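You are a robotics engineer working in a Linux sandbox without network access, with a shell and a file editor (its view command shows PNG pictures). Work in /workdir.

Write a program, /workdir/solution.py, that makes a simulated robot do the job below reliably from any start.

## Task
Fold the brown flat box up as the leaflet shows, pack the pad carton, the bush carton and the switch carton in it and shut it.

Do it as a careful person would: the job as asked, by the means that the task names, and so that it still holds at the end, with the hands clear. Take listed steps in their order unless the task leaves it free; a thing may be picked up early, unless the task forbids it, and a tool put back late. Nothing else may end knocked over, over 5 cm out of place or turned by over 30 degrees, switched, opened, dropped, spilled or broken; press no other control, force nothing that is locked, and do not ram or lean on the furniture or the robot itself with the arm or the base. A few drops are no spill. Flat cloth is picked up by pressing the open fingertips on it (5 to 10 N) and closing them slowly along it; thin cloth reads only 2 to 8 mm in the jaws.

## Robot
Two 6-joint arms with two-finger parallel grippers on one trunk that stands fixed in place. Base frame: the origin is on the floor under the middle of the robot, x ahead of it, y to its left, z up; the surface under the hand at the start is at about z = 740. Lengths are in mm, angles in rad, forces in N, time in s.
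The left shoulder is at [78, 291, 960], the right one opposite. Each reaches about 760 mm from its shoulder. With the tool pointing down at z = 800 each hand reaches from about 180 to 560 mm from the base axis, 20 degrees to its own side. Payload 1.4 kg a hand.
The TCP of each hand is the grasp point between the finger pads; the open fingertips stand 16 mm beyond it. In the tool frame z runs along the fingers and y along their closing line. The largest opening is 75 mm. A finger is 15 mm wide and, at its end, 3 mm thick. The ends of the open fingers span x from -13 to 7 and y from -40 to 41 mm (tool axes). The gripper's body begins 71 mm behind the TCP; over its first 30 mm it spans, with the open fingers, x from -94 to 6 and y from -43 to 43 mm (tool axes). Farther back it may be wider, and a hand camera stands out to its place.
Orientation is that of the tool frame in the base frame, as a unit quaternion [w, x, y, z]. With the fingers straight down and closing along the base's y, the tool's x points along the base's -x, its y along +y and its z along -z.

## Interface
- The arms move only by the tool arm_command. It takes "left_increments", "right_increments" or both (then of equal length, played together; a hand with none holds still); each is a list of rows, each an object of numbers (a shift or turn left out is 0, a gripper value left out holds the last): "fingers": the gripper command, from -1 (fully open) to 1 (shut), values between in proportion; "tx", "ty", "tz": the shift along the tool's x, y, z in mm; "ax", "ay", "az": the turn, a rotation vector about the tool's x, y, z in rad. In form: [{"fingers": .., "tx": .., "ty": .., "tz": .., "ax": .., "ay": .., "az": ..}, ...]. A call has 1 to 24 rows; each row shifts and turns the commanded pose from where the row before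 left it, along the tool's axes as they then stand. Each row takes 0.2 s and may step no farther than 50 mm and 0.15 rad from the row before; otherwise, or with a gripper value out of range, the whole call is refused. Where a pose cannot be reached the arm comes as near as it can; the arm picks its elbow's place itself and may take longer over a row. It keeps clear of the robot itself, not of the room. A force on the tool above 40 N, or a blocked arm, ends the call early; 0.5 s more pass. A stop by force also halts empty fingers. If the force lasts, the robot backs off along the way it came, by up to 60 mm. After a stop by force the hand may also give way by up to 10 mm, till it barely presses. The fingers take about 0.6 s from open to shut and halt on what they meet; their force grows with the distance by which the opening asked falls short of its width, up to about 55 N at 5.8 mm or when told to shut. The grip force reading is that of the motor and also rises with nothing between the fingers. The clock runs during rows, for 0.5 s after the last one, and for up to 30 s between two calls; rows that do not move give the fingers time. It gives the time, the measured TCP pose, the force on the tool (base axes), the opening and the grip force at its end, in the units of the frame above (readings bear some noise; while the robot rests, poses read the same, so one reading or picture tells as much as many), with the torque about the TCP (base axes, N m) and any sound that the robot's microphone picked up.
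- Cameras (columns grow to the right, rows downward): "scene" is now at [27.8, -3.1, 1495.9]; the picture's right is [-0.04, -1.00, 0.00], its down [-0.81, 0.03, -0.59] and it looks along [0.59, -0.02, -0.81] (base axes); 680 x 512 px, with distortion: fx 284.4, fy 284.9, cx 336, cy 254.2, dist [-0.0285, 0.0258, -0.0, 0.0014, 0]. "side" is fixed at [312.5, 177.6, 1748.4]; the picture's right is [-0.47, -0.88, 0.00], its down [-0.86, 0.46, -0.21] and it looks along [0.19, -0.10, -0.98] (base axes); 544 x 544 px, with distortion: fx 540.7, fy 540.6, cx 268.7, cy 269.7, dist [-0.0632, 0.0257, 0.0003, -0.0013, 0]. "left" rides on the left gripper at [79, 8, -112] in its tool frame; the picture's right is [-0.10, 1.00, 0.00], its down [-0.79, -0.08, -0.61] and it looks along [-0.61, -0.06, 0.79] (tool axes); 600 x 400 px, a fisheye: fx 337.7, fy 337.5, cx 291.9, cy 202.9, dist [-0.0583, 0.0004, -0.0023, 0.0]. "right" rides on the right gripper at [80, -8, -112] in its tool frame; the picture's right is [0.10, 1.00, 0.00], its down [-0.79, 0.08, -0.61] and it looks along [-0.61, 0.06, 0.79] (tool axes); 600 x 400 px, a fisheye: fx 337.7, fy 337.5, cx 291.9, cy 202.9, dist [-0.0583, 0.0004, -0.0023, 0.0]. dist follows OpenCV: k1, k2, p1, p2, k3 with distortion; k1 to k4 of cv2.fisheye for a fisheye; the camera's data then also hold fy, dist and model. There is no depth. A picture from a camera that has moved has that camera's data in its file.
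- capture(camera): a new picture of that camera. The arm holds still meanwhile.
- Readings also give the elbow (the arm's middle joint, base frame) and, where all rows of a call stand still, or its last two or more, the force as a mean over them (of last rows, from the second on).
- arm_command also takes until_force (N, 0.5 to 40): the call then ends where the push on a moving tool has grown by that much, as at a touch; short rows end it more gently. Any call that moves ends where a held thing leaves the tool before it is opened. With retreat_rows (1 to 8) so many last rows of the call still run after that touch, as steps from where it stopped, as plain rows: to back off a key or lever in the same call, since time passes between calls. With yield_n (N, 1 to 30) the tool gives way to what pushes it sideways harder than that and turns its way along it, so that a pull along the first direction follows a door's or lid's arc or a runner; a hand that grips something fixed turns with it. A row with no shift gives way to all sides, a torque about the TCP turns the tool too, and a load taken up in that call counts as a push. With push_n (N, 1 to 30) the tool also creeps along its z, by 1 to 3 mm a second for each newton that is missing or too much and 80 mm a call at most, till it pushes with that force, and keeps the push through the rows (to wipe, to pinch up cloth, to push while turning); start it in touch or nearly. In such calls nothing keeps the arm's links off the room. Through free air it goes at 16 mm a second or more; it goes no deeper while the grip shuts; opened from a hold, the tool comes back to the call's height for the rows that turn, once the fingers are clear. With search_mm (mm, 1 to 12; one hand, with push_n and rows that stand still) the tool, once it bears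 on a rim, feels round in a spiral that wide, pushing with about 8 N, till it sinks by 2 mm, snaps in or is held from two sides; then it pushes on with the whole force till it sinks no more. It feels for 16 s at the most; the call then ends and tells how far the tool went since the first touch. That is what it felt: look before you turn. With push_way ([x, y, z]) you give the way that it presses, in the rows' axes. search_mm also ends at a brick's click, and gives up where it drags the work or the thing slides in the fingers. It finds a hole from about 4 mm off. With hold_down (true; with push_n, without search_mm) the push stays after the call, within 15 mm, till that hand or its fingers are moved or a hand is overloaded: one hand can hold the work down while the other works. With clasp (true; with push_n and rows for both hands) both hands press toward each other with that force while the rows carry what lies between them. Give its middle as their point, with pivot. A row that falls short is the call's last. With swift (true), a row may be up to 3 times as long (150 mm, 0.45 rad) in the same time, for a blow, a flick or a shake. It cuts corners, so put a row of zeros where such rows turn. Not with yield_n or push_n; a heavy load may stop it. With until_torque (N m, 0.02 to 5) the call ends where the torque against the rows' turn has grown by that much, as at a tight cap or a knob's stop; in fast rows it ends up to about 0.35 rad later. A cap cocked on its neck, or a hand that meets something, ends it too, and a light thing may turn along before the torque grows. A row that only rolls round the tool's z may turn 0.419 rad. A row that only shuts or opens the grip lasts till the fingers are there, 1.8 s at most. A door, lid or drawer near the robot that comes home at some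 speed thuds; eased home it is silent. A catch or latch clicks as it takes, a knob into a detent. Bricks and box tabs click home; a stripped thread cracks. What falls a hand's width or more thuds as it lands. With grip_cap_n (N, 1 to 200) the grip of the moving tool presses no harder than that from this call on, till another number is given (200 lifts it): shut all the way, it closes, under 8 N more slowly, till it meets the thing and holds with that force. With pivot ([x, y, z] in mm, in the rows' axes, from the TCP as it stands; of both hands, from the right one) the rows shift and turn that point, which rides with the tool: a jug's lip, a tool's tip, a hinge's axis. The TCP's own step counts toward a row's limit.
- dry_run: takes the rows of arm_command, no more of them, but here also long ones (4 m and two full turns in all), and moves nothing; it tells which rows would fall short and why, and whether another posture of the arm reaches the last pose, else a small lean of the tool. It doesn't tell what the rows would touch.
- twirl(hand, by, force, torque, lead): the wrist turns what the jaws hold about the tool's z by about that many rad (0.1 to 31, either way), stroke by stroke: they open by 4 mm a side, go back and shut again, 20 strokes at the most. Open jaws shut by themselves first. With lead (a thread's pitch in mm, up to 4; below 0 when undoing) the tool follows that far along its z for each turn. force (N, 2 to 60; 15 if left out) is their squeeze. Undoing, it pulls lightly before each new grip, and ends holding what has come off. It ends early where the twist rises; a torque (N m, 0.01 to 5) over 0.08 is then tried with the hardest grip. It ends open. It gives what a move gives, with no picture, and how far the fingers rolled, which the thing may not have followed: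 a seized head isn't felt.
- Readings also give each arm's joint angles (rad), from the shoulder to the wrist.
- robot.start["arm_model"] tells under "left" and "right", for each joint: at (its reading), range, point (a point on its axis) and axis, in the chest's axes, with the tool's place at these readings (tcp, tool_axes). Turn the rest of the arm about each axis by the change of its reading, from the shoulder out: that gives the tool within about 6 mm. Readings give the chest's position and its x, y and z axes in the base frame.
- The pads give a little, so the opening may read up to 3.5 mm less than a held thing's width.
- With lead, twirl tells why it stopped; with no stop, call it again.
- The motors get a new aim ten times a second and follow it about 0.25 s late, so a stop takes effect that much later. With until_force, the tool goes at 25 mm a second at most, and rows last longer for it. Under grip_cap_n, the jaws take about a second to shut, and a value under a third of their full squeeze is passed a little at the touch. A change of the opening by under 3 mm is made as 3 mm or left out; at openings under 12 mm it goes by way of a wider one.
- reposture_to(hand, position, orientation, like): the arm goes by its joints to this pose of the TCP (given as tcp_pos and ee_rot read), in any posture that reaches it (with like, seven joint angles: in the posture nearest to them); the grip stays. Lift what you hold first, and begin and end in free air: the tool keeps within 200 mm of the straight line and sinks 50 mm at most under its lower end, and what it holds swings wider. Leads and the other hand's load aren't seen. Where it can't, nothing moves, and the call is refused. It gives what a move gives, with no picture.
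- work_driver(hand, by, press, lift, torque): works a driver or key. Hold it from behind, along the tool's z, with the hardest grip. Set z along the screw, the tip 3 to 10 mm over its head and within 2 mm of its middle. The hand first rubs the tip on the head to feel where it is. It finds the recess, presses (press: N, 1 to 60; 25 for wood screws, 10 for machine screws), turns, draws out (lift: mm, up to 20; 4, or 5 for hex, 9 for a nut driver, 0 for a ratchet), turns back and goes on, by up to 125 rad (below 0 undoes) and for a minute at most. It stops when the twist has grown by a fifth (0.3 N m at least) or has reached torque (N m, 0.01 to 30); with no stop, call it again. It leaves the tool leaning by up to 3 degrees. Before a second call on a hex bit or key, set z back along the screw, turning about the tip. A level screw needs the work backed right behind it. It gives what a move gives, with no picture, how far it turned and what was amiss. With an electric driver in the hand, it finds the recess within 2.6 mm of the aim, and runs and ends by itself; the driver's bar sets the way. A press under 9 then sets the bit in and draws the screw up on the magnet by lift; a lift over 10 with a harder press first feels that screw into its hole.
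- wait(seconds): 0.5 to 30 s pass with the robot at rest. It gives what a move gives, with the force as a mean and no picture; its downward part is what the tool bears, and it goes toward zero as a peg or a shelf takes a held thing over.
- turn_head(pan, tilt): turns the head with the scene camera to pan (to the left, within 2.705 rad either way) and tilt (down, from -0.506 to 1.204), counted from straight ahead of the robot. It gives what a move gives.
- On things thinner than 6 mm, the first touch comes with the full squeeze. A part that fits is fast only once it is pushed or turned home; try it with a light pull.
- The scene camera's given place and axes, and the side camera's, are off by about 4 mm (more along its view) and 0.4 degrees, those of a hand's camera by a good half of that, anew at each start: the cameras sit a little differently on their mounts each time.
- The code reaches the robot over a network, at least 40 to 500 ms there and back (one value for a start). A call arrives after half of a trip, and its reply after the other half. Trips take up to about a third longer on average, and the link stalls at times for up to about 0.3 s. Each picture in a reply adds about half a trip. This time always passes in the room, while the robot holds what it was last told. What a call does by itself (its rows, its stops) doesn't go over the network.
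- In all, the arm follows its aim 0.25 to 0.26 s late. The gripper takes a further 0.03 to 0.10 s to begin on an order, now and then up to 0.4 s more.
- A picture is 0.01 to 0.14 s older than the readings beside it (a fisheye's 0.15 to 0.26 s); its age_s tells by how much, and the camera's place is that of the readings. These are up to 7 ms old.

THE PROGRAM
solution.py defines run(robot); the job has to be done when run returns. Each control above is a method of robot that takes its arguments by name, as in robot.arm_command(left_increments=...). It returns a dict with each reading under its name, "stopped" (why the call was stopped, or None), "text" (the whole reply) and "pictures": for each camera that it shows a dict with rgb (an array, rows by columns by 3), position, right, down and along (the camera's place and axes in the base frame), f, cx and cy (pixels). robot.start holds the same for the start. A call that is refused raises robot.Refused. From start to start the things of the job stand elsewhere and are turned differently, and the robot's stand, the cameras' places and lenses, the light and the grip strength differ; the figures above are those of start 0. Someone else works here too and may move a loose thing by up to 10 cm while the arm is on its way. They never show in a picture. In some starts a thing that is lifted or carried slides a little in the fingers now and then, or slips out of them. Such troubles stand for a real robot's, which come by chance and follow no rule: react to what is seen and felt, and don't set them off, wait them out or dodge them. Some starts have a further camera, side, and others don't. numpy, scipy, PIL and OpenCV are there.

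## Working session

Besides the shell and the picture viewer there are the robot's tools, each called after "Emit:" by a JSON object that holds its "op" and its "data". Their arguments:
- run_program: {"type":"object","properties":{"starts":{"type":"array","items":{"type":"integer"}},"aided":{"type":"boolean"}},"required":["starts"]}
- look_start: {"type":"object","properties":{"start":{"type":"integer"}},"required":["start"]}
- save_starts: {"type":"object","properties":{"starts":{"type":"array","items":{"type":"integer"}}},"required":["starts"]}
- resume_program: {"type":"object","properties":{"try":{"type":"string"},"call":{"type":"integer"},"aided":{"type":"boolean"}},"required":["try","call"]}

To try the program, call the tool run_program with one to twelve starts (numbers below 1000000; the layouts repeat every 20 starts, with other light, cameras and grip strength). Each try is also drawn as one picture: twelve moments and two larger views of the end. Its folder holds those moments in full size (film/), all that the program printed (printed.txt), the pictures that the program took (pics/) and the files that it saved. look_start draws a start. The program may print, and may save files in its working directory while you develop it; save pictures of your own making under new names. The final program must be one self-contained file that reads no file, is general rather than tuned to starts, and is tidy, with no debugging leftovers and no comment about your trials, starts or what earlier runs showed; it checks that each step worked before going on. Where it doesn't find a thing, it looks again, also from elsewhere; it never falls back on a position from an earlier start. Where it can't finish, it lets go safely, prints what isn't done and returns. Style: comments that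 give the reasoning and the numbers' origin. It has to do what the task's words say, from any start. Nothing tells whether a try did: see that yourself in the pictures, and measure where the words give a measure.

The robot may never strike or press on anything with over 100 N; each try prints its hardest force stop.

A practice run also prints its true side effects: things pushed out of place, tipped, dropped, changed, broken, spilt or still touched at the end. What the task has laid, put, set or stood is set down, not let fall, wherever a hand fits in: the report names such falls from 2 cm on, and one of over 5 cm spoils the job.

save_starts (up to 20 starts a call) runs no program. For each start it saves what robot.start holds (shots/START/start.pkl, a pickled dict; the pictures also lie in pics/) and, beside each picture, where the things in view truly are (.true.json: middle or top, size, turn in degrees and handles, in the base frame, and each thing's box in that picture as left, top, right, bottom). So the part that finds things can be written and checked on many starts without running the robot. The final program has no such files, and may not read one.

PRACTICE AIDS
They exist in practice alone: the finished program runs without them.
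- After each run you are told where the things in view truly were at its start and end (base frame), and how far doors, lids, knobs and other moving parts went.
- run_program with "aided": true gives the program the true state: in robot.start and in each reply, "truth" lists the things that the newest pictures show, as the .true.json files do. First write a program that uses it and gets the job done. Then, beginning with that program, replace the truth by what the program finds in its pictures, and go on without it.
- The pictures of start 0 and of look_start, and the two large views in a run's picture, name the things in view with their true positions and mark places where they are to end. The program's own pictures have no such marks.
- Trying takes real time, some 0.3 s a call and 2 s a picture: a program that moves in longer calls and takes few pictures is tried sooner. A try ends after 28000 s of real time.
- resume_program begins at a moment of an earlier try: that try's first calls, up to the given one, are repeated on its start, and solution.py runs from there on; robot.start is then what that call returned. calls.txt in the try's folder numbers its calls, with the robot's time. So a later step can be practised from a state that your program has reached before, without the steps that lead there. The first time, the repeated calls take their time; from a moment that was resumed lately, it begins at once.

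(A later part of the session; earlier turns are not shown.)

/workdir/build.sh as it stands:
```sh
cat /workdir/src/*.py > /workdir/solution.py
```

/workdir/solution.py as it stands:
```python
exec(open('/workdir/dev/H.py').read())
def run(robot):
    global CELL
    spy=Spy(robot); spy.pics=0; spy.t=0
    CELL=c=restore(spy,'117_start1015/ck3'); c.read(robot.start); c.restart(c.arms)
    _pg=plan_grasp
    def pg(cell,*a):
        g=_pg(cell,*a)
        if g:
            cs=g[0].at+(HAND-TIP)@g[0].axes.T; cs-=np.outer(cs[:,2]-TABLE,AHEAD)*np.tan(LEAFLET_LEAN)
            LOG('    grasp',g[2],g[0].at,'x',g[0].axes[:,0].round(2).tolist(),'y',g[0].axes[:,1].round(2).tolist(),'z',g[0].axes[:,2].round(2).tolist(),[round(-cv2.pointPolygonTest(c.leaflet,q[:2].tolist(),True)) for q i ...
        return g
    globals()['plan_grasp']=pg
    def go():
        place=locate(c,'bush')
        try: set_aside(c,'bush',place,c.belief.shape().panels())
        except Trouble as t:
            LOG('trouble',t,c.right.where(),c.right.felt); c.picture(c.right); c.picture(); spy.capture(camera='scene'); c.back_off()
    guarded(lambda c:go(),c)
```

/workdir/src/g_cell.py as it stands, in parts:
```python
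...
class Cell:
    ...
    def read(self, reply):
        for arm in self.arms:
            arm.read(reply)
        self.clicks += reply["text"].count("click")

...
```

View /tmp/o1.png

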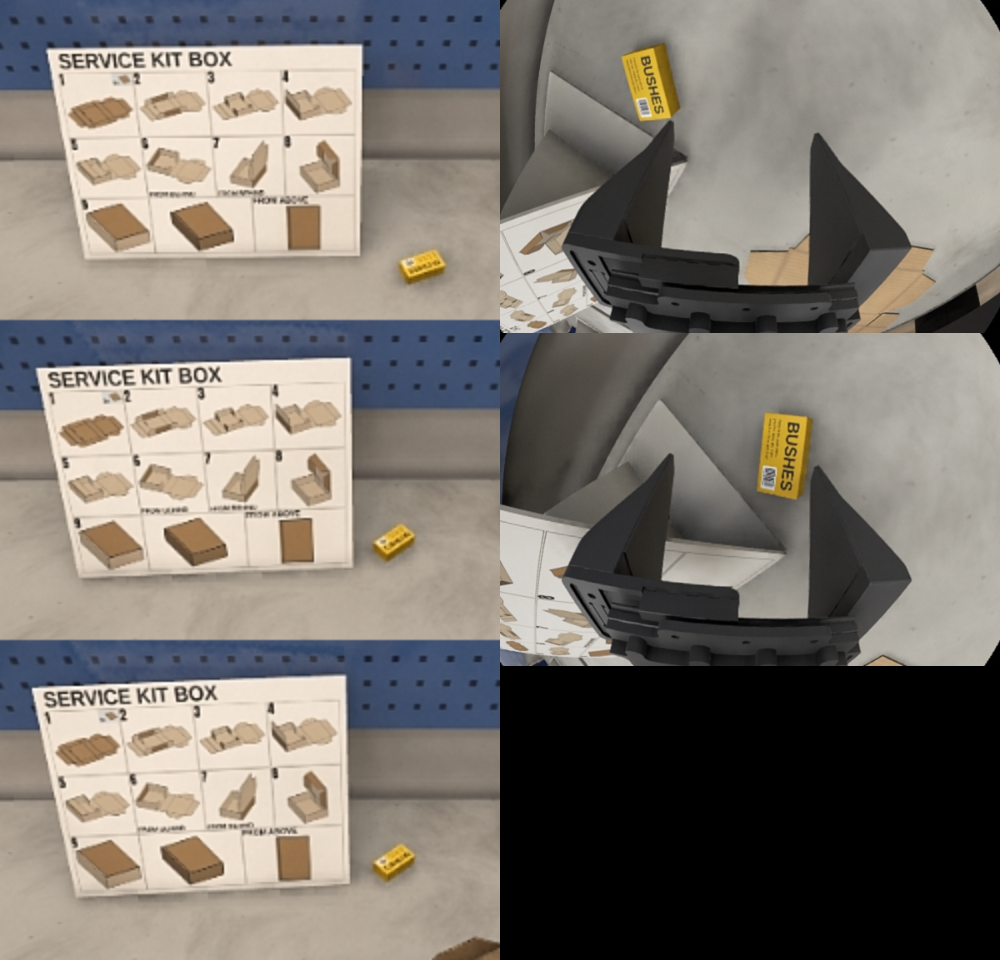

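Emit:
{"op": "resume_program", "data": {"try": "116_start1015", "call": 62, "aided": true}}

```text
start 1015: the program ran to its end; ended at 140 s after 21 calls; force stops 0; side effects: none; picture: runs/120_start1015/film.png
truly, at the start (base frame, mm): brown flat box middle [280.0, 196.0, 741.0], turned -157.0 degrees; pad carton middle [398.0, 462.0, 748.0], turned 147.0 degrees; brown flat box inside top [280.0, 195.0, 743.0], turned -157.0 degrees; bush carton middle [590.0, -127.0, 750.0], turned 112.0 degrees; switch carton middle [402.0, -322.0, 751.0], turned 45.0 degrees; brown flat box front wall middle [241.0, 286.0, 741.0], turned to -0.0 degrees (shut 90.0, open 0.0); brown flat box left side middle [397.0, 246.0, 741.0], turned to 0.0 degrees (shut 90.0, open 0.0); brown flat box left front ear middle [358.0, 336.0, 741.0], turned to -0.0 degrees (shut 90.0, open 0.0); brown flat box wall top middle [230.0, 312.0, 741.0], turned to -0.0 degrees (shut 90.0, open 0.0); brown flat box back wall middle [318.0, 107.0, 741.0], turned to -0.0 degrees (shut 90.0, open 0.0); brown flat box inner wall middle [219.0, 338.0, 741.0], turned to -0.0 degrees (shut 90.0, open 0.0); brown flat box left back ear middle [435.0, 158.0, 741.0], turned to 0.0 degrees (shut 90.0, open 0.0); brown flat box right side middle [163.0, 146.0, 741.0], turned to 0.0 degrees (shut 90.0, open 0.0); brown flat box right front ear middle [125.0, 236.0, 741.0], turned to -0.0 degrees (shut 90.0, open 0.0); brown flat box right back ear middle [201.0, 57.0, 741.0], turned to 0.0 degrees (shut 90.0, open 0.0); brown flat box lid middle [355.0, 22.0, 741.0], turned to -0.0 degrees (shut 90.0, open 0.0)
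truly, at the end (base frame, mm): brown flat box middle [280.0, 196.0, 741.0], turned -157.0 degrees; pad carton middle [398.0, 462.0, 748.0], turned 147.0 degrees; brown flat box inside top [280.0, 195.0, 743.0], turned -157.0 degrees; bush carton middle [476.0, -162.0, 750.0], turned 113.0 degrees; switch carton middle [402.0, -322.0, 751.0], turned 45.0 degrees; brown flat box inner wall middle [219.0, 338.0, 741.0], turned to -0.0 degrees (shut 90.0, open 0.0); brown flat box wall top middle [230.0, 312.0, 741.0], turned to -0.0 degrees (shut 90.0, open 0.0); brown flat box front wall middle [241.0, 286.0, 741.0], turned to -0.0 degrees (shut 90.0, open 0.0); brown flat box left front ear middle [358.0, 336.0, 741.0], turned to -0.0 degrees (shut 90.0, open 0.0); brown flat box right front ear middle [125.0, 236.0, 741.0], turned to -0.0 degrees (shut 90.0, open 0.0); brown flat box lid flap middle [389.0, -58.0, 741.0], turned to 0.0 degrees (shut 90.0, open 0.0)
truly, parts that move: brown flat box front wall turns from 90 (shut) to 0 (open) degrees: -0 at the start, -0 to -0 on the way, -0 at the end; brown flat box left side turns from 90 (shut) to 0 (open) degrees: 0 at the start, 0 to 0 on the way, 0 at the end; brown flat box left front ear turns from 90 (shut) to 0 (open) degrees: -0 at the start, -0 to -0 on the way, -0 at the end; brown flat box wall top turns from 90 (shut) to 0 (open) degrees: -0 at the start, -0 to -0 on the way, -0 at the end; brown flat box back wall turns from 90 (shut) to 0 (open) degrees: -0 at the start, -0 to -0 on the way, -0 at the end; brown flat box inner wall turns from 90 (shut) to 0 (open) degrees: -0 at the start, -0 to -0 on the way, -0 at the end; brown flat box left back ear turns from 90 (shut) to 0 (open) degrees: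 0 at the start, 0 to 0 on the way, 0 at the end; brown flat box right side turns from 90 (shut) to 0 (open) degrees: 0 at the start, 0 to 0 on the way, 0 at the end
```

```bash
cd /workdir; cat runs/120_start1015/log.txt | cut -c1-230; ls runs/120_start1015/pics | grep png | tail -4
```

```text
locate:17 f e[1,0,-2] o75 L6 F[2,1,-1] b e[1,0,0] o75 L4 F[-2,3,1] #59 box [280, 196, 741] -157.0 t0  pad[398, 462, 748, 147, 0] bush[590, -127, 750, 112, 0] switch[402, -322, 751, 45, 0]
   fit p60 270 dbox [ 7.4 -3.2] 0.3
   find bush [10.5 -4.5] 4
set_aside:147 f e[1,1,-2] o75 L3 F[0,0,0] b e[1,-4,-3] o75 L5 F[0,-2,-1] #61 
   fit p62 270 dbox [ 7.4 -3.1] 0.2
    grasp 0 [ 600.5 -131.5  744. ] x [0.44, -0.9, -0.0] y [-0.89, -0.43, -0.14] z [0.13, 0.06, -0.99] [116, 173, 166, 175, 195, 221, 81, 100, 87, 101, 148, 180]
approach:82 b e[-1,1,3] o75 L6 F[9,0,-1] #64  bush[597, -124, 750, 112, 0]
   fit p65 88 dbox [ 5.1 -1.5] 0.4
   find bush [4.8 2.8] 0
    grasp 0 [681.8 -88.2 744. ] x [0.5, -0.81, 0.31] y [-0.7, -0.59, -0.41] z [0.51, -0.02, -0.86] [62, 89, 82, 96, 124, 152, 31, 48, 33, 32, 80, 111]
approach:82 b e[-3,-1,4] o75 L12 F[4,0,1] #67  bush[677, -91, 750, 130, 0]
   fit p68 0 dbox [ 5.2 -1.5] 0.4
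   find bush [ 4.5 -1.5] 2
    grasp 0 [681.5 -92.5 744. ] x [0.61, -0.78, 0.16] y [-0.68, -0.61, -0.41] z [0.41, 0.14, -0.9] [67, 102, 94, 107, 135, 165, 34, 62, 37, 44, 93, 127]
carry_carton:121 b e[-5,3,12] o62 L21 F[-1,0,2] #70 
carry_carton:125 b e[-5,3,7] o35 L16 F[-1,0,2] #71 
carry:99 b e[0,0,-3] o35 L5 F[-2,0,-2] #72  bush[481, -162, 786, 113, 1]
carry:104 b e[1,-1,0] o35 L5 F[1,1,1] #73  bush[480, -161, 782, 113, 1]
carry:107 b e[5,-1,-4] o35 L8 F[2,1,2] #74  bush[476, -162, 751, 113, 1]
carry_carton:134 b e[0,1,-1] o47 L7 F[1,0,-1] #75 
set_aside:162 b e[1,0,0] o47 L1 F[0,-2,1] #77 
082_scene.png
084_scene.png
089_right.png
093_right.png
```

```bash
cd /workdir; sh build.sh; awk 'length>110' solution.py | wc -l; python3 -m pyflakes solution.py 2>/dev/null | head; python3 -c "import ast;ast.parse(open('solution.py').read())"; wc -l solution.py; rm -rf /tmp/src_121; cp -r src /tmp/src_121; cp solution.py /tmp/solution_121.py
```

```text
0
2239 solution.py
```

Emit:
{"op": "run_program", "data": {"starts": [1021,1022,1023,1024,1025,1027,1028,1029,1030,1031,1033,1035]}}

```text
start 1021: the program ran to its end; ended at 1187 s after 559 calls; force stops 0; side effects: none; picture: runs/121_start1021/film.png
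truly, at the start (base frame, mm): brown flat box middle [453.0, 179.0, 741.0], turned 145.0 degrees; pad carton middle [451.0, 482.0, 748.0], turned 143.0 degrees; brown flat box inside top [452.0, 178.0, 743.0], turned 145.0 degrees; bush carton middle [496.0, -338.0, 750.0], turned -166.0 degrees; switch carton middle [561.0, -79.0, 751.0], turned -78.0 degrees; brown flat box right side middle [349.0, 252.0, 741.0], turned to 0.0 degrees (shut 90.0, open 0.0); brown flat box right back ear middle [294.0, 172.0, 741.0], turned to 0.0 degrees (shut 90.0, open 0.0); brown flat box back wall middle [398.0, 99.0, 741.0], turned to -0.0 degrees (shut 90.0, open 0.0); brown flat box right front ear middle [405.0, 332.0, 741.0], turned to -0.0 degrees (shut 90.0, open 0.0); brown flat box right lid wing middle [248.0, 87.0, 741.0], turned to 0.0 degrees (shut 90.0, open 0.0); brown flat box front wall middle [509.0, 259.0, 741.0], turned to -0.0 degrees (shut 90.0, open 0.0); brown flat box lid middle [346.0, 23.0, 741.0], turned to 0.0 degrees (shut 90.0, open 0.0); brown flat box wall top middle [525.0, 283.0, 741.0], turned to -0.0 degrees (shut 90.0, open 0.0); brown flat box inner wall middle [541.0, 306.0, 741.0], turned to -0.0 degrees (shut 90.0, open 0.0); brown flat box left side middle [558.0, 107.0, 741.0], turned to 0.0 degrees (shut 90.0, open 0.0); brown flat box left back ear middle [503.0, 27.0, 741.0], turned to 0.0 degrees (shut 90.0, open 0.0)
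truly, at the end (base frame, mm): brown flat box middle [369.0, 2.0, 741.0], turned -180.0 degrees; pad carton middle [367.0, -2.0, 751.0], turned 89.0 degrees; brown flat box inside top [369.0, 0.0, 743.0], turned -180.0 degrees; bush carton middle [427.0, -2.0, 753.0], turned -89.0 degrees; switch carton middle [313.0, 1.0, 754.0], turned 90.0 degrees; brown flat box wall top middle [368.0, 70.0, 793.0], turned to 85.2 degrees (shut 90.0, open 0.0); brown flat box right back ear middle [296.0, -67.0, 767.0], turned to 89.8 degrees (shut 90.0, open 0.0); brown flat box right front ear middle [296.0, 70.0, 767.0], turned to 89.6 degrees (shut 90.0, open 0.0); brown flat box back wall middle [369.0, -71.0, 767.0], turned to 87.6 degrees (shut 90.0, open 0.0); brown flat box front wall middle [368.0, 74.0, 767.0], turned to 89.5 degrees (shut 90.0, open 0.0); brown flat box inner wall middle [368.0, 67.0, 768.0], turned to 94.0 degrees (shut 90.0, open 0.0); brown flat box lid flap middle [368.0, 62.0, 769.0], turned to 86.2 degrees (shut 90.0, open 0.0); brown flat box left front ear middle [440.0, 71.0, 766.0], turned to 89.6 degrees (shut 90.0, open 0.0); brown flat box left back ear middle [441.0, -66.0, 766.0], turned to 89.9 degrees (shut 90.0, open 0.0)
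truly, parts that move: brown flat box right side turns from 90 (shut) to 0 (open) degrees: 0 at the start, 0 to 147.2 on the way, 90.3 at the end; brown flat box right back ear turns from 90 (shut) to 0 (open) degrees: 0 at the start, -29.8 to 165.1 on the way, 89.8 at the end; brown flat box back wall turns from 90 (shut) to 0 (open) degrees: -0 at the start, -10.8 to 90.5 on the way, 87.6 at the end; brown flat box right front ear turns from 90 (shut) to 0 (open) degrees: -0 at the start, -29.9 to 166 on the way, 89.6 at the end; brown flat box right lid wing turns from 90 (shut) to 0 (open) degrees: 0 at the start, 0 to 155.1 on the way, 92.5 at the end; brown flat box front wall turns from 90 (shut) to 0 (open) degrees: -0 at the start, -5.6 to 90.7 on the way, 89.5 at the end; brown flat box lid turns from 90 (shut) to 0 (open) degrees: 0 at the start, -1.4 to 93.5 on the way, 93.5 at the end; brown flat box wall top turns from 90 (shut) to 0 (open) degrees: -0 at the start, -0.3 to 98.7 on the way, 85.2 at the end
The box is folded, packed and shut.

start 1022: the program ran to its end; ended at 1269 s after 588 calls; force stops 0; side effects: none; picture: runs/121_start1022/film.png
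truly, at the start (base frame, mm): brown flat box middle [313.0, 218.0, 741.0], turned 166.0 degrees; pad carton middle [426.0, 457.0, 748.0], turned -38.0 degrees; brown flat box inside top [313.0, 217.0, 743.0], turned 166.0 degrees; bush carton middle [225.0, -283.0, 750.0], turned -134.0 degrees; switch carton middle [516.0, 20.0, 751.0], turned 22.0 degrees; brown flat box front wall middle [336.0, 313.0, 741.0], turned to -0.0 degrees (shut 90.0, open 0.0); brown flat box wall top middle [343.0, 341.0, 741.0], turned to -0.0 degrees (shut 90.0, open 0.0); brown flat box inner wall middle [350.0, 368.0, 741.0], turned to -0.0 degrees (shut 90.0, open 0.0); brown flat box right front ear middle [213.0, 343.0, 741.0], turned to -0.0 degrees (shut 90.0, open 0.0); brown flat box right side middle [190.0, 248.0, 741.0], turned to 0.0 degrees (shut 90.0, open 0.0); brown flat box left front ear middle [460.0, 283.0, 741.0], turned to -0.0 degrees (shut 90.0, open 0.0); brown flat box left side middle [437.0, 188.0, 741.0], turned to 0.0 degrees (shut 90.0, open 0.0); brown flat box back wall middle [290.0, 124.0, 741.0], turned to -0.0 degrees (shut 90.0, open 0.0); brown flat box right back ear middle [167.0, 154.0, 741.0], turned to 0.0 degrees (shut 90.0, open 0.0); brown flat box left back ear middle [414.0, 94.0, 741.0], turned to 0.0 degrees (shut 90.0, open 0.0); brown flat box lid middle [269.0, 34.0, 741.0], turned to 0.0 degrees (shut 90.0, open 0.0)
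truly, at the end (base frame, mm): brown flat box middle [367.0, -1.0, 741.0], turned -180.0 degrees; pad carton middle [365.0, -6.0, 751.0], turned -91.0 degrees; brown flat box inside top [367.0, -3.0, 743.0], turned -180.0 degrees; bush carton middle [425.0, 2.0, 753.0], turned -90.0 degrees; switch carton middle [309.0, -6.0, 754.0], turned -90.0 degrees; brown flat box wall top middle [367.0, 67.0, 793.0], turned to 84.0 degrees (shut 90.0, open 0.0); brown flat box right front ear middle [295.0, 67.0, 766.0], turned to 89.6 degrees (shut 90.0, open 0.0); brown flat box front wall middle [367.0, 71.0, 767.0], turned to 89.5 degrees (shut 90.0, open 0.0); brown flat box right back ear middle [294.0, -70.0, 766.0], turned to 89.9 degrees (shut 90.0, open 0.0); brown flat box back wall middle [367.0, -74.0, 767.0], turned to 87.6 degrees (shut 90.0, open 0.0); brown flat box inner wall middle [367.0, 64.0, 768.0], turned to 95.2 degrees (shut 90.0, open 0.0); brown flat box lid flap middle [367.0, 59.0, 769.0], turned to 86.4 degrees (shut 90.0, open 0.0); brown flat box left front ear middle [438.0, 67.0, 766.0], turned to 89.6 degrees (shut 90.0, open 0.0); brown flat box left back ear middle [439.0, -69.0, 766.0], turned to 90.0 degrees (shut 90.0, open 0.0)
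truly, parts that move: brown flat box front wall turns from 90 (shut) to 0 (open) degrees: -0 at the start, -10.3 to 90.6 on the way, 89.5 at the end; brown flat box wall top turns from 90 (shut) to 0 (open) degrees: -0 at the start, -0.3 to 98.7 on the way, 84 at the end; brown flat box inner wall turns from 90 (shut) to 0 (open) degrees: -0 at the start, -0 to 110.4 on the way, 95.2 at the end; brown flat box right front ear turns from 90 (shut) to 0 (open) degrees: -0 at the start, -42.7 to 166.2 on the way, 89.6 at the end; brown flat box right side turns from 90 (shut) to 0 (open) degrees: 0 at the start, 0 to 150.3 on the way, 91.2 at the end; brown flat box left front ear turns from 90 (shut) to 0 (open) degrees: -0 at the start, -72.5 to 158.8 on the way, 89.6 at the end; brown flat box left side turns from 90 (shut) to 0 (open) degrees: 0 at the start, 0 to 159.1 on the way, 91.3 at the end; brown flat box back wall turns from 90 (shut) to 0 (open) degrees: -0 at the start, -16.8 to 90.5 on the way, 87.6 at the end
fold in the front ears: ('ear', -1, -1) stands at 84 degrees
pack the bush carton: the right hand shut on nothing
pack the bush carton: the bush carton does not lie in the box
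The box is folded, packed and shut.

start 1023: the program ran to its end; ended at 1100 s after 548 calls; force stops 0; side effects: none; picture: runs/121_start1023/film.png
truly, at the start (base frame, mm): brown flat box middle [371.0, -137.0, 741.0], turned 152.0 degrees; pad carton middle [528.0, 155.0, 748.0], turned -164.0 degrees; brown flat box inside top [371.0, -138.0, 743.0], turned 152.0 degrees; bush carton middle [579.0, -421.0, 750.0], turned -161.0 degrees; switch carton middle [492.0, -386.0, 751.0], turned 1.0 degrees; brown flat box right front ear middle [306.0, 10.0, 741.0], turned to -0.0 degrees (shut 90.0, open 0.0); brown flat box right side middle [260.0, -76.0, 741.0], turned to 0.0 degrees (shut 90.0, open 0.0); brown flat box front wall middle [418.0, -51.0, 741.0], turned to -0.0 degrees (shut 90.0, open 0.0); brown flat box right back ear middle [214.0, -161.0, 741.0], turned to 0.0 degrees (shut 90.0, open 0.0); brown flat box wall top middle [431.0, -26.0, 741.0], turned to -0.0 degrees (shut 90.0, open 0.0); brown flat box inner wall middle [445.0, -1.0, 741.0], turned to -0.0 degrees (shut 90.0, open 0.0); brown flat box lid flap middle [240.0, -380.0, 741.0], turned to 0.0 degrees (shut 90.0, open 0.0); brown flat box back wall middle [325.0, -222.0, 741.0], turned to -0.0 degrees (shut 90.0, open 0.0); brown flat box right lid wing middle [178.0, -250.0, 741.0], turned to 0.0 degrees (shut 90.0, open 0.0); brown flat box left front ear middle [530.0, -111.0, 741.0], turned to -0.0 degrees (shut 90.0, open 0.0); brown flat box lid middle [282.0, -303.0, 741.0], turned to 0.0 degrees (shut 90.0, open 0.0)
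truly, at the end (base frame, mm): brown flat box middle [370.0, 11.0, 741.0], turned -179.0 degrees; pad carton middle [371.0, 8.0, 751.0], turned 90.0 degrees; brown flat box inside top [370.0, 10.0, 743.0], turned -179.0 degrees; bush carton middle [429.0, 11.0, 753.0], turned -89.0 degrees; switch carton middle [313.0, 7.0, 754.0], turned 91.0 degrees; brown flat box wall top middle [369.0, 80.0, 793.0], turned to 80.9 degrees (shut 90.0, open 0.0); brown flat box right front ear middle [297.0, 79.0, 767.0], turned to 89.6 degrees (shut 90.0, open 0.0); brown flat box front wall middle [369.0, 83.0, 767.0], turned to 89.5 degrees (shut 90.0, open 0.0); brown flat box inner wall middle [369.0, 76.0, 769.0], turned to 98.2 degrees (shut 90.0, open 0.0); brown flat box right back ear middle [298.0, -58.0, 767.0], turned to 89.6 degrees (shut 90.0, open 0.0); brown flat box lid flap middle [369.0, 72.0, 765.0], turned to 84.9 degrees (shut 90.0, open 0.0); brown flat box back wall middle [371.0, -61.0, 767.0], turned to 87.7 degrees (shut 90.0, open 0.0); brown flat box left front ear middle [441.0, 81.0, 766.0], turned to 89.6 degrees (shut 90.0, open 0.0); brown flat box left back ear middle [443.0, -56.0, 766.0], turned to 89.6 degrees (shut 90.0, open 0.0)
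truly, parts that move: brown flat box right front ear turns from 90 (shut) to 0 (open) degrees: -0 at the start, -28.2 to 166 on the way, 89.6 at the end; brown flat box right side turns from 90 (shut) to 0 (open) degrees: 0 at the start, 0 to 146.9 on the way, 90.1 at the end; brown flat box front wall turns from 90 (shut) to 0 (open) degrees: -0 at the start, -11.2 to 90.8 on the way, 89.5 at the end; brown flat box right back ear turns from 90 (shut) to 0 (open) degrees: 0 at the start, -28.2 to 155.9 on the way, 89.6 at the end; brown flat box wall top turns from 90 (shut) to 0 (open) degrees: -0 at the start, -0.2 to 98.4 on the way, 80.9 at the end; brown flat box inner wall turns from 90 (shut) to 0 (open) degrees: -0 at the start, -0 to 118.6 on the way, 98.2 at the end; brown flat box lid flap turns from 90 (shut) to 0 (open) degrees: 0 at the start, -19.5 to 122.1 on the way, 84.9 at the end; brown flat box back wall turns from 90 (shut) to 0 (open) degrees: -0 at the start, -11 to 90.5 on the way, 87.7 at the end
fold in the back ears: ('ear', -1, 1) stands at 83 degrees
The box is folded, packed and shut.

start 1024: the program ran to its end; ended at 1066 s after 526 calls; force stops 0; side effects: none; picture: runs/121_start1024/film.png
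truly, at the start (base frame, mm): brown flat box middle [295.0, -14.0, 741.0], turned -178.0 degrees; pad carton middle [271.0, 326.0, 748.0], turned 116.0 degrees; brown flat box inside top [295.0, -16.0, 743.0], turned -178.0 degrees; bush carton middle [503.0, -250.0, 750.0], turned -6.0 degrees; switch carton middle [396.0, -402.0, 751.0], turned 65.0 degrees; brown flat box lid middle [303.0, -203.0, 741.0], turned to 0.0 degrees (shut 90.0, open 0.0); brown flat box front wall middle [291.0, 83.0, 741.0], turned to -0.0 degrees (shut 90.0, open 0.0); brown flat box wall top middle [290.0, 112.0, 741.0], turned to -0.0 degrees (shut 90.0, open 0.0); brown flat box inner wall middle [289.0, 140.0, 741.0], turned to -0.0 degrees (shut 90.0, open 0.0); brown flat box lid flap middle [306.0, -291.0, 741.0], turned to 0.0 degrees (shut 90.0, open 0.0); brown flat box left front ear middle [418.0, 89.0, 741.0], turned to -0.0 degrees (shut 90.0, open 0.0); brown flat box left lid wing middle [419.0, -202.0, 741.0], turned to 0.0 degrees (shut 90.0, open 0.0); brown flat box back wall middle [299.0, -111.0, 741.0], turned to -0.0 degrees (shut 90.0, open 0.0); brown flat box right lid wing middle [187.0, -211.0, 741.0], turned to 0.0 degrees (shut 90.0, open 0.0); brown flat box left side middle [422.0, -9.0, 741.0], turned to 0.0 degrees (shut 90.0, open 0.0); brown flat box left back ear middle [426.0, -106.0, 741.0], turned to 0.0 degrees (shut 90.0, open 0.0)
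truly, at the end (base frame, mm): brown flat box middle [370.0, 1.0, 741.0], turned -179.0 degrees; brown flat box inside top [370.0, 0.0, 743.0], turned -179.0 degrees; bush carton middle [429.0, 0.0, 753.0], turned 91.0 degrees; switch carton middle [312.0, -1.0, 754.0], turned -89.0 degrees; brown flat box wall top middle [369.0, 70.0, 793.0], turned to 83.4 degrees (shut 90.0, open 0.0); brown flat box right front ear middle [297.0, 69.0, 767.0], turned to 89.6 degrees (shut 90.0, open 0.0); brown flat box right back ear middle [298.0, -68.0, 767.0], turned to 90.0 degrees (shut 90.0, open 0.0); brown flat box front wall middle [369.0, 73.0, 767.0], turned to 89.5 degrees (shut 90.0, open 0.0); brown flat box back wall middle [371.0, -71.0, 767.0], turned to 87.6 degrees (shut 90.0, open 0.0); brown flat box inner wall middle [369.0, 66.0, 768.0], turned to 95.7 degrees (shut 90.0, open 0.0); brown flat box lid flap middle [369.0, 62.0, 769.0], turned to 86.4 degrees (shut 90.0, open 0.0); brown flat box left front ear middle [441.0, 71.0, 767.0], turned to 89.6 degrees (shut 90.0, open 0.0); brown flat box left back ear middle [444.0, -66.0, 767.0], turned to 89.7 degrees (shut 90.0, open 0.0)
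truly, parts that move: brown flat box lid turns from 90 (shut) to 0 (open) degrees: 0 at the start, -1.8 to 93.3 on the way, 93.3 at the end; brown flat box front wall turns from 90 (shut) to 0 (open) degrees: -0 at the start, -9.6 to 90.7 on the way, 89.5 at the end; brown flat box wall top turns from 90 (shut) to 0 (open) degrees: -0 at the start, -0.2 to 98.5 on the way, 83.4 at the end; brown flat box inner wall turns from 90 (shut) to 0 (open) degrees: -0 at the start, -0 to 110.5 on the way, 95.7 at the end; brown flat box lid flap turns from 90 (shut) to 0 (open) degrees: 0 at the start, -19.9 to 124.7 on the way, 86.4 at the end; brown flat box left front ear turns from 90 (shut) to 0 (open) degrees: -0 at the start, -50.6 to 158 on the way, 89.6 at the end; brown flat box left lid wing turns from 90 (shut) to 0 (open) degrees: 0 at the start, -0.3 to 159.2 on the way, 94.5 at the end; brown flat box back wall turns from 90 (shut) to 0 (open) degrees: -0 at the start, -3.2 to 90.5 on the way, 87.6 at the end
pack the pad carton: the pad carton slipped out of the fingers
pack the pad carton: the pad carton does not lie in the box
The box is folded, packed and shut.

start 1025: the program ran to its end; ended at 1252 s after 555 calls; force stops 0; side effects: none; picture: runs/121_start1025/film.png
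truly, at the start (base frame, mm): brown flat box middle [336.0, -81.0, 741.0], turned 167.0 degrees; pad carton middle [535.0, 195.0, 748.0], turned -36.0 degrees; brown flat box inside top [336.0, -83.0, 743.0], turned 167.0 degrees; bush carton middle [541.0, -308.0, 750.0], turned -63.0 degrees; switch carton middle [542.0, -86.0, 751.0], turned -76.0 degrees; brown flat box back wall middle [314.0, -176.0, 741.0], turned to -0.0 degrees (shut 90.0, open 0.0); brown flat box right front ear middle [234.0, 43.0, 741.0], turned to -0.0 degrees (shut 90.0, open 0.0); brown flat box lid middle [294.0, -265.0, 741.0], turned to -0.0 degrees (shut 90.0, open 0.0); brown flat box right back ear middle [191.0, -147.0, 741.0], turned to 0.0 degrees (shut 90.0, open 0.0); brown flat box right lid wing middle [180.0, -242.0, 741.0], turned to 0.0 degrees (shut 90.0, open 0.0); brown flat box inner wall middle [371.0, 70.0, 741.0], turned to -0.0 degrees (shut 90.0, open 0.0); brown flat box wall top middle [365.0, 42.0, 741.0], turned to -0.0 degrees (shut 90.0, open 0.0); brown flat box right side middle [212.0, -52.0, 741.0], turned to 0.0 degrees (shut 90.0, open 0.0); brown flat box front wall middle [358.0, 14.0, 741.0], turned to -0.0 degrees (shut 90.0, open 0.0); brown flat box left back ear middle [438.0, -204.0, 741.0], turned to 0.0 degrees (shut 90.0, open 0.0); brown flat box left lid wing middle [406.0, -294.0, 741.0], turned to 0.0 degrees (shut 90.0, open 0.0)
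truly, at the end (base frame, mm): brown flat box middle [372.0, -1.0, 741.0], turned -180.0 degrees; pad carton middle [372.0, -6.0, 751.0], turned -91.0 degrees; brown flat box inside top [372.0, -3.0, 743.0], turned -180.0 degrees; bush carton middle [429.0, -6.0, 753.0], turned 90.0 degrees; switch carton middle [313.0, -5.0, 754.0], turned 90.0 degrees; brown flat box wall top middle [371.0, 67.0, 793.0], turned to 81.1 degrees (shut 90.0, open 0.0); brown flat box right front ear middle [299.0, 67.0, 767.0], turned to 89.6 degrees (shut 90.0, open 0.0); brown flat box right back ear middle [299.0, -69.0, 767.0], turned to 90.8 degrees (shut 90.0, open 0.0); brown flat box front wall middle [371.0, 70.0, 767.0], turned to 89.5 degrees (shut 90.0, open 0.0); brown flat box back wall middle [372.0, -74.0, 767.0], turned to 87.7 degrees (shut 90.0, open 0.0); brown flat box inner wall middle [371.0, 63.0, 768.0], turned to 98.0 degrees (shut 90.0, open 0.0); brown flat box lid flap middle [371.0, 59.0, 769.0], turned to 86.5 degrees (shut 90.0, open 0.0); brown flat box left front ear middle [443.0, 67.0, 766.0], turned to 89.6 degrees (shut 90.0, open 0.0); brown flat box left back ear middle [444.0, -70.0, 766.0], turned to 89.5 degrees (shut 90.0, open 0.0)
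truly, parts that move: brown flat box back wall turns from 90 (shut) to 0 (open) degrees: -0 at the start, -8.7 to 90.5 on the way, 87.7 at the end; brown flat box right front ear turns from 90 (shut) to 0 (open) degrees: -0 at the start, -30.1 to 165.2 on the way, 89.6 at the end; brown flat box lid turns from 90 (shut) to 0 (open) degrees: -0 at the start, -1.9 to 93.3 on the way, 93.3 at the end; brown flat box right back ear turns from 90 (shut) to 0 (open) degrees: 0 at the start, -30 to 165.5 on the way, 90.8 at the end; brown flat box right lid wing turns from 90 (shut) to 0 (open) degrees: 0 at the start, 0 to 156.1 on the way, 92.2 at the end; brown flat box inner wall turns from 90 (shut) to 0 (open) degrees: -0 at the start, -0 to 117.2 on the way, 98 at the end; brown flat box wall top turns from 90 (shut) to 0 (open) degrees: -0 at the start, -0.2 to 98.7 on the way, 81.1 at the end; brown flat box right side turns from 90 (shut) to 0 (open) degrees: 0 at the start, 0 to 147.3 on the way, 89.7 at the end
The box is folded, packed and shut.

start 1027: the program ran to its end; ended at 1260 s after 625 calls; force stops 0; side effects: none; picture: runs/121_start1027/film.png
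truly, at the start (base frame, mm): brown flat box middle [361.0, 99.0, 741.0], turned 149.0 degrees; pad carton middle [445.0, 377.0, 748.0], turned -62.0 degrees; brown flat box inside top [360.0, 98.0, 743.0], turned 149.0 degrees; bush carton middle [536.0, -180.0, 750.0], turned 156.0 degrees; switch carton middle [427.0, -210.0, 751.0], turned -123.0 degrees; brown flat box lid middle [262.0, -62.0, 741.0], turned to -0.0 degrees (shut 90.0, open 0.0); brown flat box right front ear middle [303.0, 249.0, 741.0], turned to -0.0 degrees (shut 90.0, open 0.0); brown flat box front wall middle [411.0, 182.0, 741.0], turned to -0.0 degrees (shut 90.0, open 0.0); brown flat box lid flap middle [217.0, -137.0, 741.0], turned to 0.0 degrees (shut 90.0, open 0.0); brown flat box wall top middle [426.0, 207.0, 741.0], turned to -0.0 degrees (shut 90.0, open 0.0); brown flat box back wall middle [310.0, 16.0, 741.0], turned to -0.0 degrees (shut 90.0, open 0.0); brown flat box right side middle [252.0, 165.0, 741.0], turned to 0.0 degrees (shut 90.0, open 0.0); brown flat box right lid wing middle [161.0, -5.0, 741.0], turned to 0.0 degrees (shut 90.0, open 0.0); brown flat box inner wall middle [441.0, 231.0, 741.0], turned to -0.0 degrees (shut 90.0, open 0.0); brown flat box left lid wing middle [360.0, -126.0, 741.0], turned to 0.0 degrees (shut 90.0, open 0.0); brown flat box right back ear middle [202.0, 83.0, 741.0], turned to 0.0 degrees (shut 90.0, open 0.0)
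truly, at the end (base frame, mm): brown flat box middle [384.0, -2.0, 741.0], turned 175.0 degrees; pad carton middle [445.0, 377.0, 748.0], turned -62.0 degrees; brown flat box inside top [383.0, -4.0, 743.0], turned 175.0 degrees; bush carton middle [491.0, -376.0, 750.0], turned 159.0 degrees; switch carton middle [392.0, -391.0, 751.0], turned -123.0 degrees; brown flat box lid flap middle [359.0, -278.0, 742.0], turned to -0.0 degrees (shut 90.0, open 0.0); brown flat box right lid wing middle [250.0, -183.0, 742.0], turned to 0.3 degrees (shut 90.0, open 0.0); brown flat box lid middle [367.0, -191.0, 742.0], turned to 0.0 degrees (shut 90.0, open 0.0); brown flat box left lid wing middle [482.0, -204.0, 742.0], turned to 0.2 degrees (shut 90.0, open 0.0); brown flat box wall top middle [393.0, 105.0, 781.0], turned to 58.0 degrees (shut 90.0, open 0.0); brown flat box inner wall middle [391.0, 82.0, 795.0], turned to 50.1 degrees (shut 90.0, open 0.0); brown flat box back wall middle [375.0, -99.0, 741.0], turned to -0.0 degrees (shut 90.0, open 0.0); brown flat box right front ear middle [317.0, 72.0, 768.0], turned to 91.2 degrees (shut 90.0, open 0.0); brown flat box front wall middle [392.0, 88.0, 759.0], turned to 44.3 degrees (shut 90.0, open 0.0); brown flat box right back ear middle [304.0, -65.0, 768.0], turned to 86.9 degrees (shut 90.0, open 0.0); brown flat box left back ear middle [449.0, -78.0, 766.0], turned to 86.4 degrees (shut 90.0, open 0.0)
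truly, parts that move: brown flat box lid turns from 90 (shut) to 0 (open) degrees: -0 at the start, -0.2 to 7.3 on the way, 0 at the end; brown flat box right front ear turns from 90 (shut) to 0 (open) degrees: -0 at the start, -30.9 to 165.9 on the way, 91.2 at the end; brown flat box front wall turns from 90 (shut) to 0 (open) degrees: -0 at the start, -8.3 to 90.8 on the way, 44.3 at the end; brown flat box lid flap turns from 90 (shut) to 0 (open) degrees: 0 at the start, -0.1 to 0.2 on the way, -0 at the end; brown flat box wall top turns from 90 (shut) to 0 (open) degrees: -0 at the start, -0.3 to 98.6 on the way, 58 at the end; brown flat box back wall turns from 90 (shut) to 0 (open) degrees: -0 at the start, -9.9 to 1.5 on the way, -0 at the end; brown flat box right side turns from 90 (shut) to 0 (open) degrees: 0 at the start, 0 to 147.5 on the way, 87.9 at the end; brown flat box right lid wing turns from 90 (shut) to 0 (open) degrees: 0 at the start, 0 to 0.3 on the way, 0.3 at the end
roll the front wall over: stopped in row 1 (left hand): the arm was blocked (hand on something outside); the commanded pose is now the measured one
roll the front wall over: the tabs have not clicked home
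roll the front wall over: stopped in row 2 (left hand): the arm was blocked; the commanded pose is now the measured one
roll the front wall over: the tabs have not clicked home
roll the front wall over: stopped in row 3 (left hand): the arm was blocked (hand on something outside); the commanded pose is now the measured one
roll the front wall over: the tabs have not clicked home
roll the front wall over: the blank does not follow the fingers
roll the front wall over: the tabs have not clicked home
roll the front wall over: stopped in row 3 (left hand): the arm was blocked (hand on something outside); the commanded pose is now the measured one
roll the front wall over: the tabs have not clicked home
roll the front wall over: the blank does not follow the fingers
roll the front wall over: the tabs have not clicked home
Not done: roll the front wall over, fold up the back, fold in the wings, fold in the flap, pack the pad carton, pack the bush carton, pack the switch carton, shut the lid

start 1028: the program ran to its end; ended at 1016 s after 535 calls; force stops 0; side effects: none; picture: runs/121_start1028/film.png
truly, at the start (base frame, mm): brown flat box middle [375.0, -43.0, 741.0], turned 166.0 degrees; pad carton middle [607.0, 274.0, 748.0], turned -127.0 degrees; brown flat box inside top [374.0, -45.0, 743.0], turned 166.0 degrees; bush carton middle [419.0, -402.0, 750.0], turned -11.0 degrees; switch carton middle [446.0, -513.0, 751.0], turned 72.0 degrees; brown flat box right side middle [251.0, -13.0, 741.0], turned to 0.0 degrees (shut 90.0, open 0.0); brown flat box right front ear middle [275.0, 82.0, 741.0], turned to -0.0 degrees (shut 90.0, open 0.0); brown flat box front wall middle [398.0, 51.0, 741.0], turned to -0.0 degrees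 (shut 90.0, open 0.0); brown flat box wall top middle [405.0, 79.0, 741.0], turned to -0.0 degrees (shut 90.0, open 0.0); brown flat box right back ear middle [228.0, -107.0, 741.0], turned to 0.0 degrees (shut 90.0, open 0.0); brown flat box inner wall middle [411.0, 107.0, 741.0], turned to -0.0 degrees (shut 90.0, open 0.0); brown flat box lid flap middle [309.0, -312.0, 741.0], turned to 0.0 degrees (shut 90.0, open 0.0); brown flat box back wall middle [352.0, -138.0, 741.0], turned to -0.0 degrees (shut 90.0, open 0.0); brown flat box lid middle [330.0, -227.0, 741.0], turned to -0.0 degrees (shut 90.0, open 0.0); brown flat box left lid wing middle [442.0, -258.0, 741.0], turned to 0.0 degrees (shut 90.0, open 0.0); brown flat box right lid wing middle [216.0, -202.0, 741.0], turned to 0.0 degrees (shut 90.0, open 0.0)
truly, at the end (base frame, mm): brown flat box middle [368.0, 2.0, 741.0], turned -179.0 degrees; pad carton middle [367.0, 0.0, 751.0], turned 90.0 degrees; brown flat box inside top [368.0, 1.0, 743.0], turned -179.0 degrees; bush carton middle [425.0, 1.0, 753.0], turned 91.0 degrees; switch carton middle [310.0, 0.0, 754.0], turned -89.0 degrees; brown flat box wall top middle [367.0, 71.0, 793.0], turned to 82.1 degrees (shut 90.0, open 0.0); brown flat box right front ear middle [295.0, 70.0, 767.0], turned to 89.6 degrees (shut 90.0, open 0.0); brown flat box front wall middle [367.0, 74.0, 767.0], turned to 89.5 degrees (shut 90.0, open 0.0); brown flat box right back ear middle [296.0, -66.0, 767.0], turned to 91.7 degrees (shut 90.0, open 0.0); brown flat box inner wall middle [367.0, 67.0, 768.0], turned to 97.0 degrees (shut 90.0, open 0.0); brown flat box back wall middle [369.0, -70.0, 767.0], turned to 87.8 degrees (shut 90.0, open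 0.0); brown flat box lid flap middle [367.0, 63.0, 769.0], turned to 86.7 degrees (shut 90.0, open 0.0); brown flat box left front ear middle [440.0, 72.0, 767.0], turned to 89.6 degrees (shut 90.0, open 0.0); brown flat box left back ear middle [442.0, -64.0, 767.0], turned to 91.7 degrees (shut 90.0, open 0.0)
truly, parts that move: brown flat box right side turns from 90 (shut) to 0 (open) degrees: 0 at the start, 0 to 148 on the way, 89.8 at the end; brown flat box right front ear turns from 90 (shut) to 0 (open) degrees: -0 at the start, -33.2 to 166.1 on the way, 89.6 at the end; brown flat box front wall turns from 90 (shut) to 0 (open) degrees: -0 at the start, -0.3 to 90.7 on the way, 89.5 at the end; brown flat box wall top turns from 90 (shut) to 0 (open) degrees: -0 at the start, -0.3 to 98.7 on the way, 82.1 at the end; brown flat box right back ear turns from 90 (shut) to 0 (open) degrees: 0 at the start, -33.2 to 164.9 on the way, 91.7 at the end; brown flat box inner wall turns from 90 (shut) to 0 (open) degrees: -0 at the start, -0 to 117.3 on the way, 97 at the end; brown flat box lid flap turns from 90 (shut) to 0 (open) degrees: 0 at the start, -20.2 to 123.8 on the way, 86.7 at the end; brown flat box back wall turns from 90 (shut) to 0 (open) degrees: -0 at the start, -1.7 to 90.5 on the way, 87.8 at the end
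The box is folded, packed and shut.

start 1029: the program ran to its end; ended at 1275 s after 581 calls; force stops 0; side effects: none; picture: runs/121_start1029/film.png
truly, at the start (base frame, mm): brown flat box middle [355.0, 121.0, 741.0], turned -165.0 degrees; pad carton middle [384.0, 497.0, 748.0], turned -124.0 degrees; brown flat box inside top [356.0, 120.0, 743.0], turned -165.0 degrees; bush carton middle [355.0, -316.0, 750.0], turned -28.0 degrees; switch carton middle [445.0, -251.0, 751.0], turned 69.0 degrees; brown flat box right lid wing middle [294.0, -95.0, 741.0], turned to 0.0 degrees (shut 90.0, open 0.0); brown flat box lid middle [406.0, -61.0, 741.0], turned to -0.0 degrees (shut 90.0, open 0.0); brown flat box right back ear middle [259.0, -6.0, 741.0], turned to 0.0 degrees (shut 90.0, open 0.0); brown flat box lid flap middle [429.0, -145.0, 741.0], turned to 0.0 degrees (shut 90.0, open 0.0); brown flat box front wall middle [329.0, 215.0, 741.0], turned to -0.0 degrees (shut 90.0, open 0.0); brown flat box back wall middle [381.0, 28.0, 741.0], turned to -0.0 degrees (shut 90.0, open 0.0); brown flat box wall top middle [321.0, 243.0, 741.0], turned to -0.0 degrees (shut 90.0, open 0.0); brown flat box right front ear middle [207.0, 181.0, 741.0], turned to -0.0 degrees (shut 90.0, open 0.0); brown flat box right side middle [233.0, 87.0, 741.0], turned to 0.0 degrees (shut 90.0, open 0.0); brown flat box inner wall middle [314.0, 270.0, 741.0], turned to -0.0 degrees (shut 90.0, open 0.0); brown flat box left lid wing middle [519.0, -33.0, 741.0], turned to 0.0 degrees (shut 90.0, open 0.0)
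truly, at the end (base frame, mm): brown flat box middle [368.0, 0.0, 741.0], turned -179.0 degrees; pad carton middle [368.0, -4.0, 751.0], turned 91.0 degrees; brown flat box inside top [368.0, -2.0, 743.0], turned -179.0 degrees; bush carton middle [428.0, -3.0, 753.0], turned 92.0 degrees; switch carton middle [311.0, -1.0, 754.0], turned -89.0 degrees; brown flat box wall top middle [367.0, 69.0, 793.0], turned to 82.8 degrees (shut 90.0, open 0.0); brown flat box right back ear middle [296.0, -69.0, 767.0], turned to 90.2 degrees (shut 90.0, open 0.0); brown flat box back wall middle [369.0, -72.0, 767.0], turned to 87.7 degrees (shut 90.0, open 0.0); brown flat box front wall middle [367.0, 72.0, 767.0], turned to 89.5 degrees (shut 90.0, open 0.0); brown flat box inner wall middle [367.0, 65.0, 768.0], turned to 96.3 degrees (shut 90.0, open 0.0); brown flat box lid flap middle [367.0, 60.0, 768.0], turned to 86.2 degrees (shut 90.0, open 0.0); brown flat box left back ear middle [442.0, -67.0, 767.0], turned to 90.3 degrees (shut 90.0, open 0.0); brown flat box left front ear middle [439.0, 70.0, 767.0], turned to 89.6 degrees (shut 90.0, open 0.0)
truly, parts that move: brown flat box right lid wing turns from 90 (shut) to 0 (open) degrees: 0 at the start, -0.7 to 155.5 on the way, 92.4 at the end; brown flat box lid turns from 90 (shut) to 0 (open) degrees: -0 at the start, -1.5 to 93.6 on the way, 93.6 at the end; brown flat box right back ear turns from 90 (shut) to 0 (open) degrees: 0 at the start, -29.4 to 158 on the way, 90.2 at the end; brown flat box lid flap turns from 90 (shut) to 0 (open) degrees: 0 at the start, -19.9 to 124.4 on the way, 86.2 at the end; brown flat box front wall turns from 90 (shut) to 0 (open) degrees: -0 at the start, -9.6 to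 90.6 on the way, 89.5 at the end; brown flat box back wall turns from 90 (shut) to 0 (open) degrees: -0 at the start, -14.4 to 90.5 on the way, 87.7 at the end; brown flat box wall top turns from 90 (shut) to 0 (open) degrees: -0 at the start, -0.2 to 98.1 on the way, 82.8 at the end; brown flat box right front ear turns from 90 (shut) to 0 (open) degrees: -0 at the start, -29.4 to 166.1 on the way, 89.6 at the end
fold in the front ears: ('ear', -1, -1) stands at 84 degrees
The box is folded, packed and shut.

start 1030: the program ran to its end; ended at 1195 s after 546 calls; force stops 0; side effects: none; picture: runs/121_start1030/film.png
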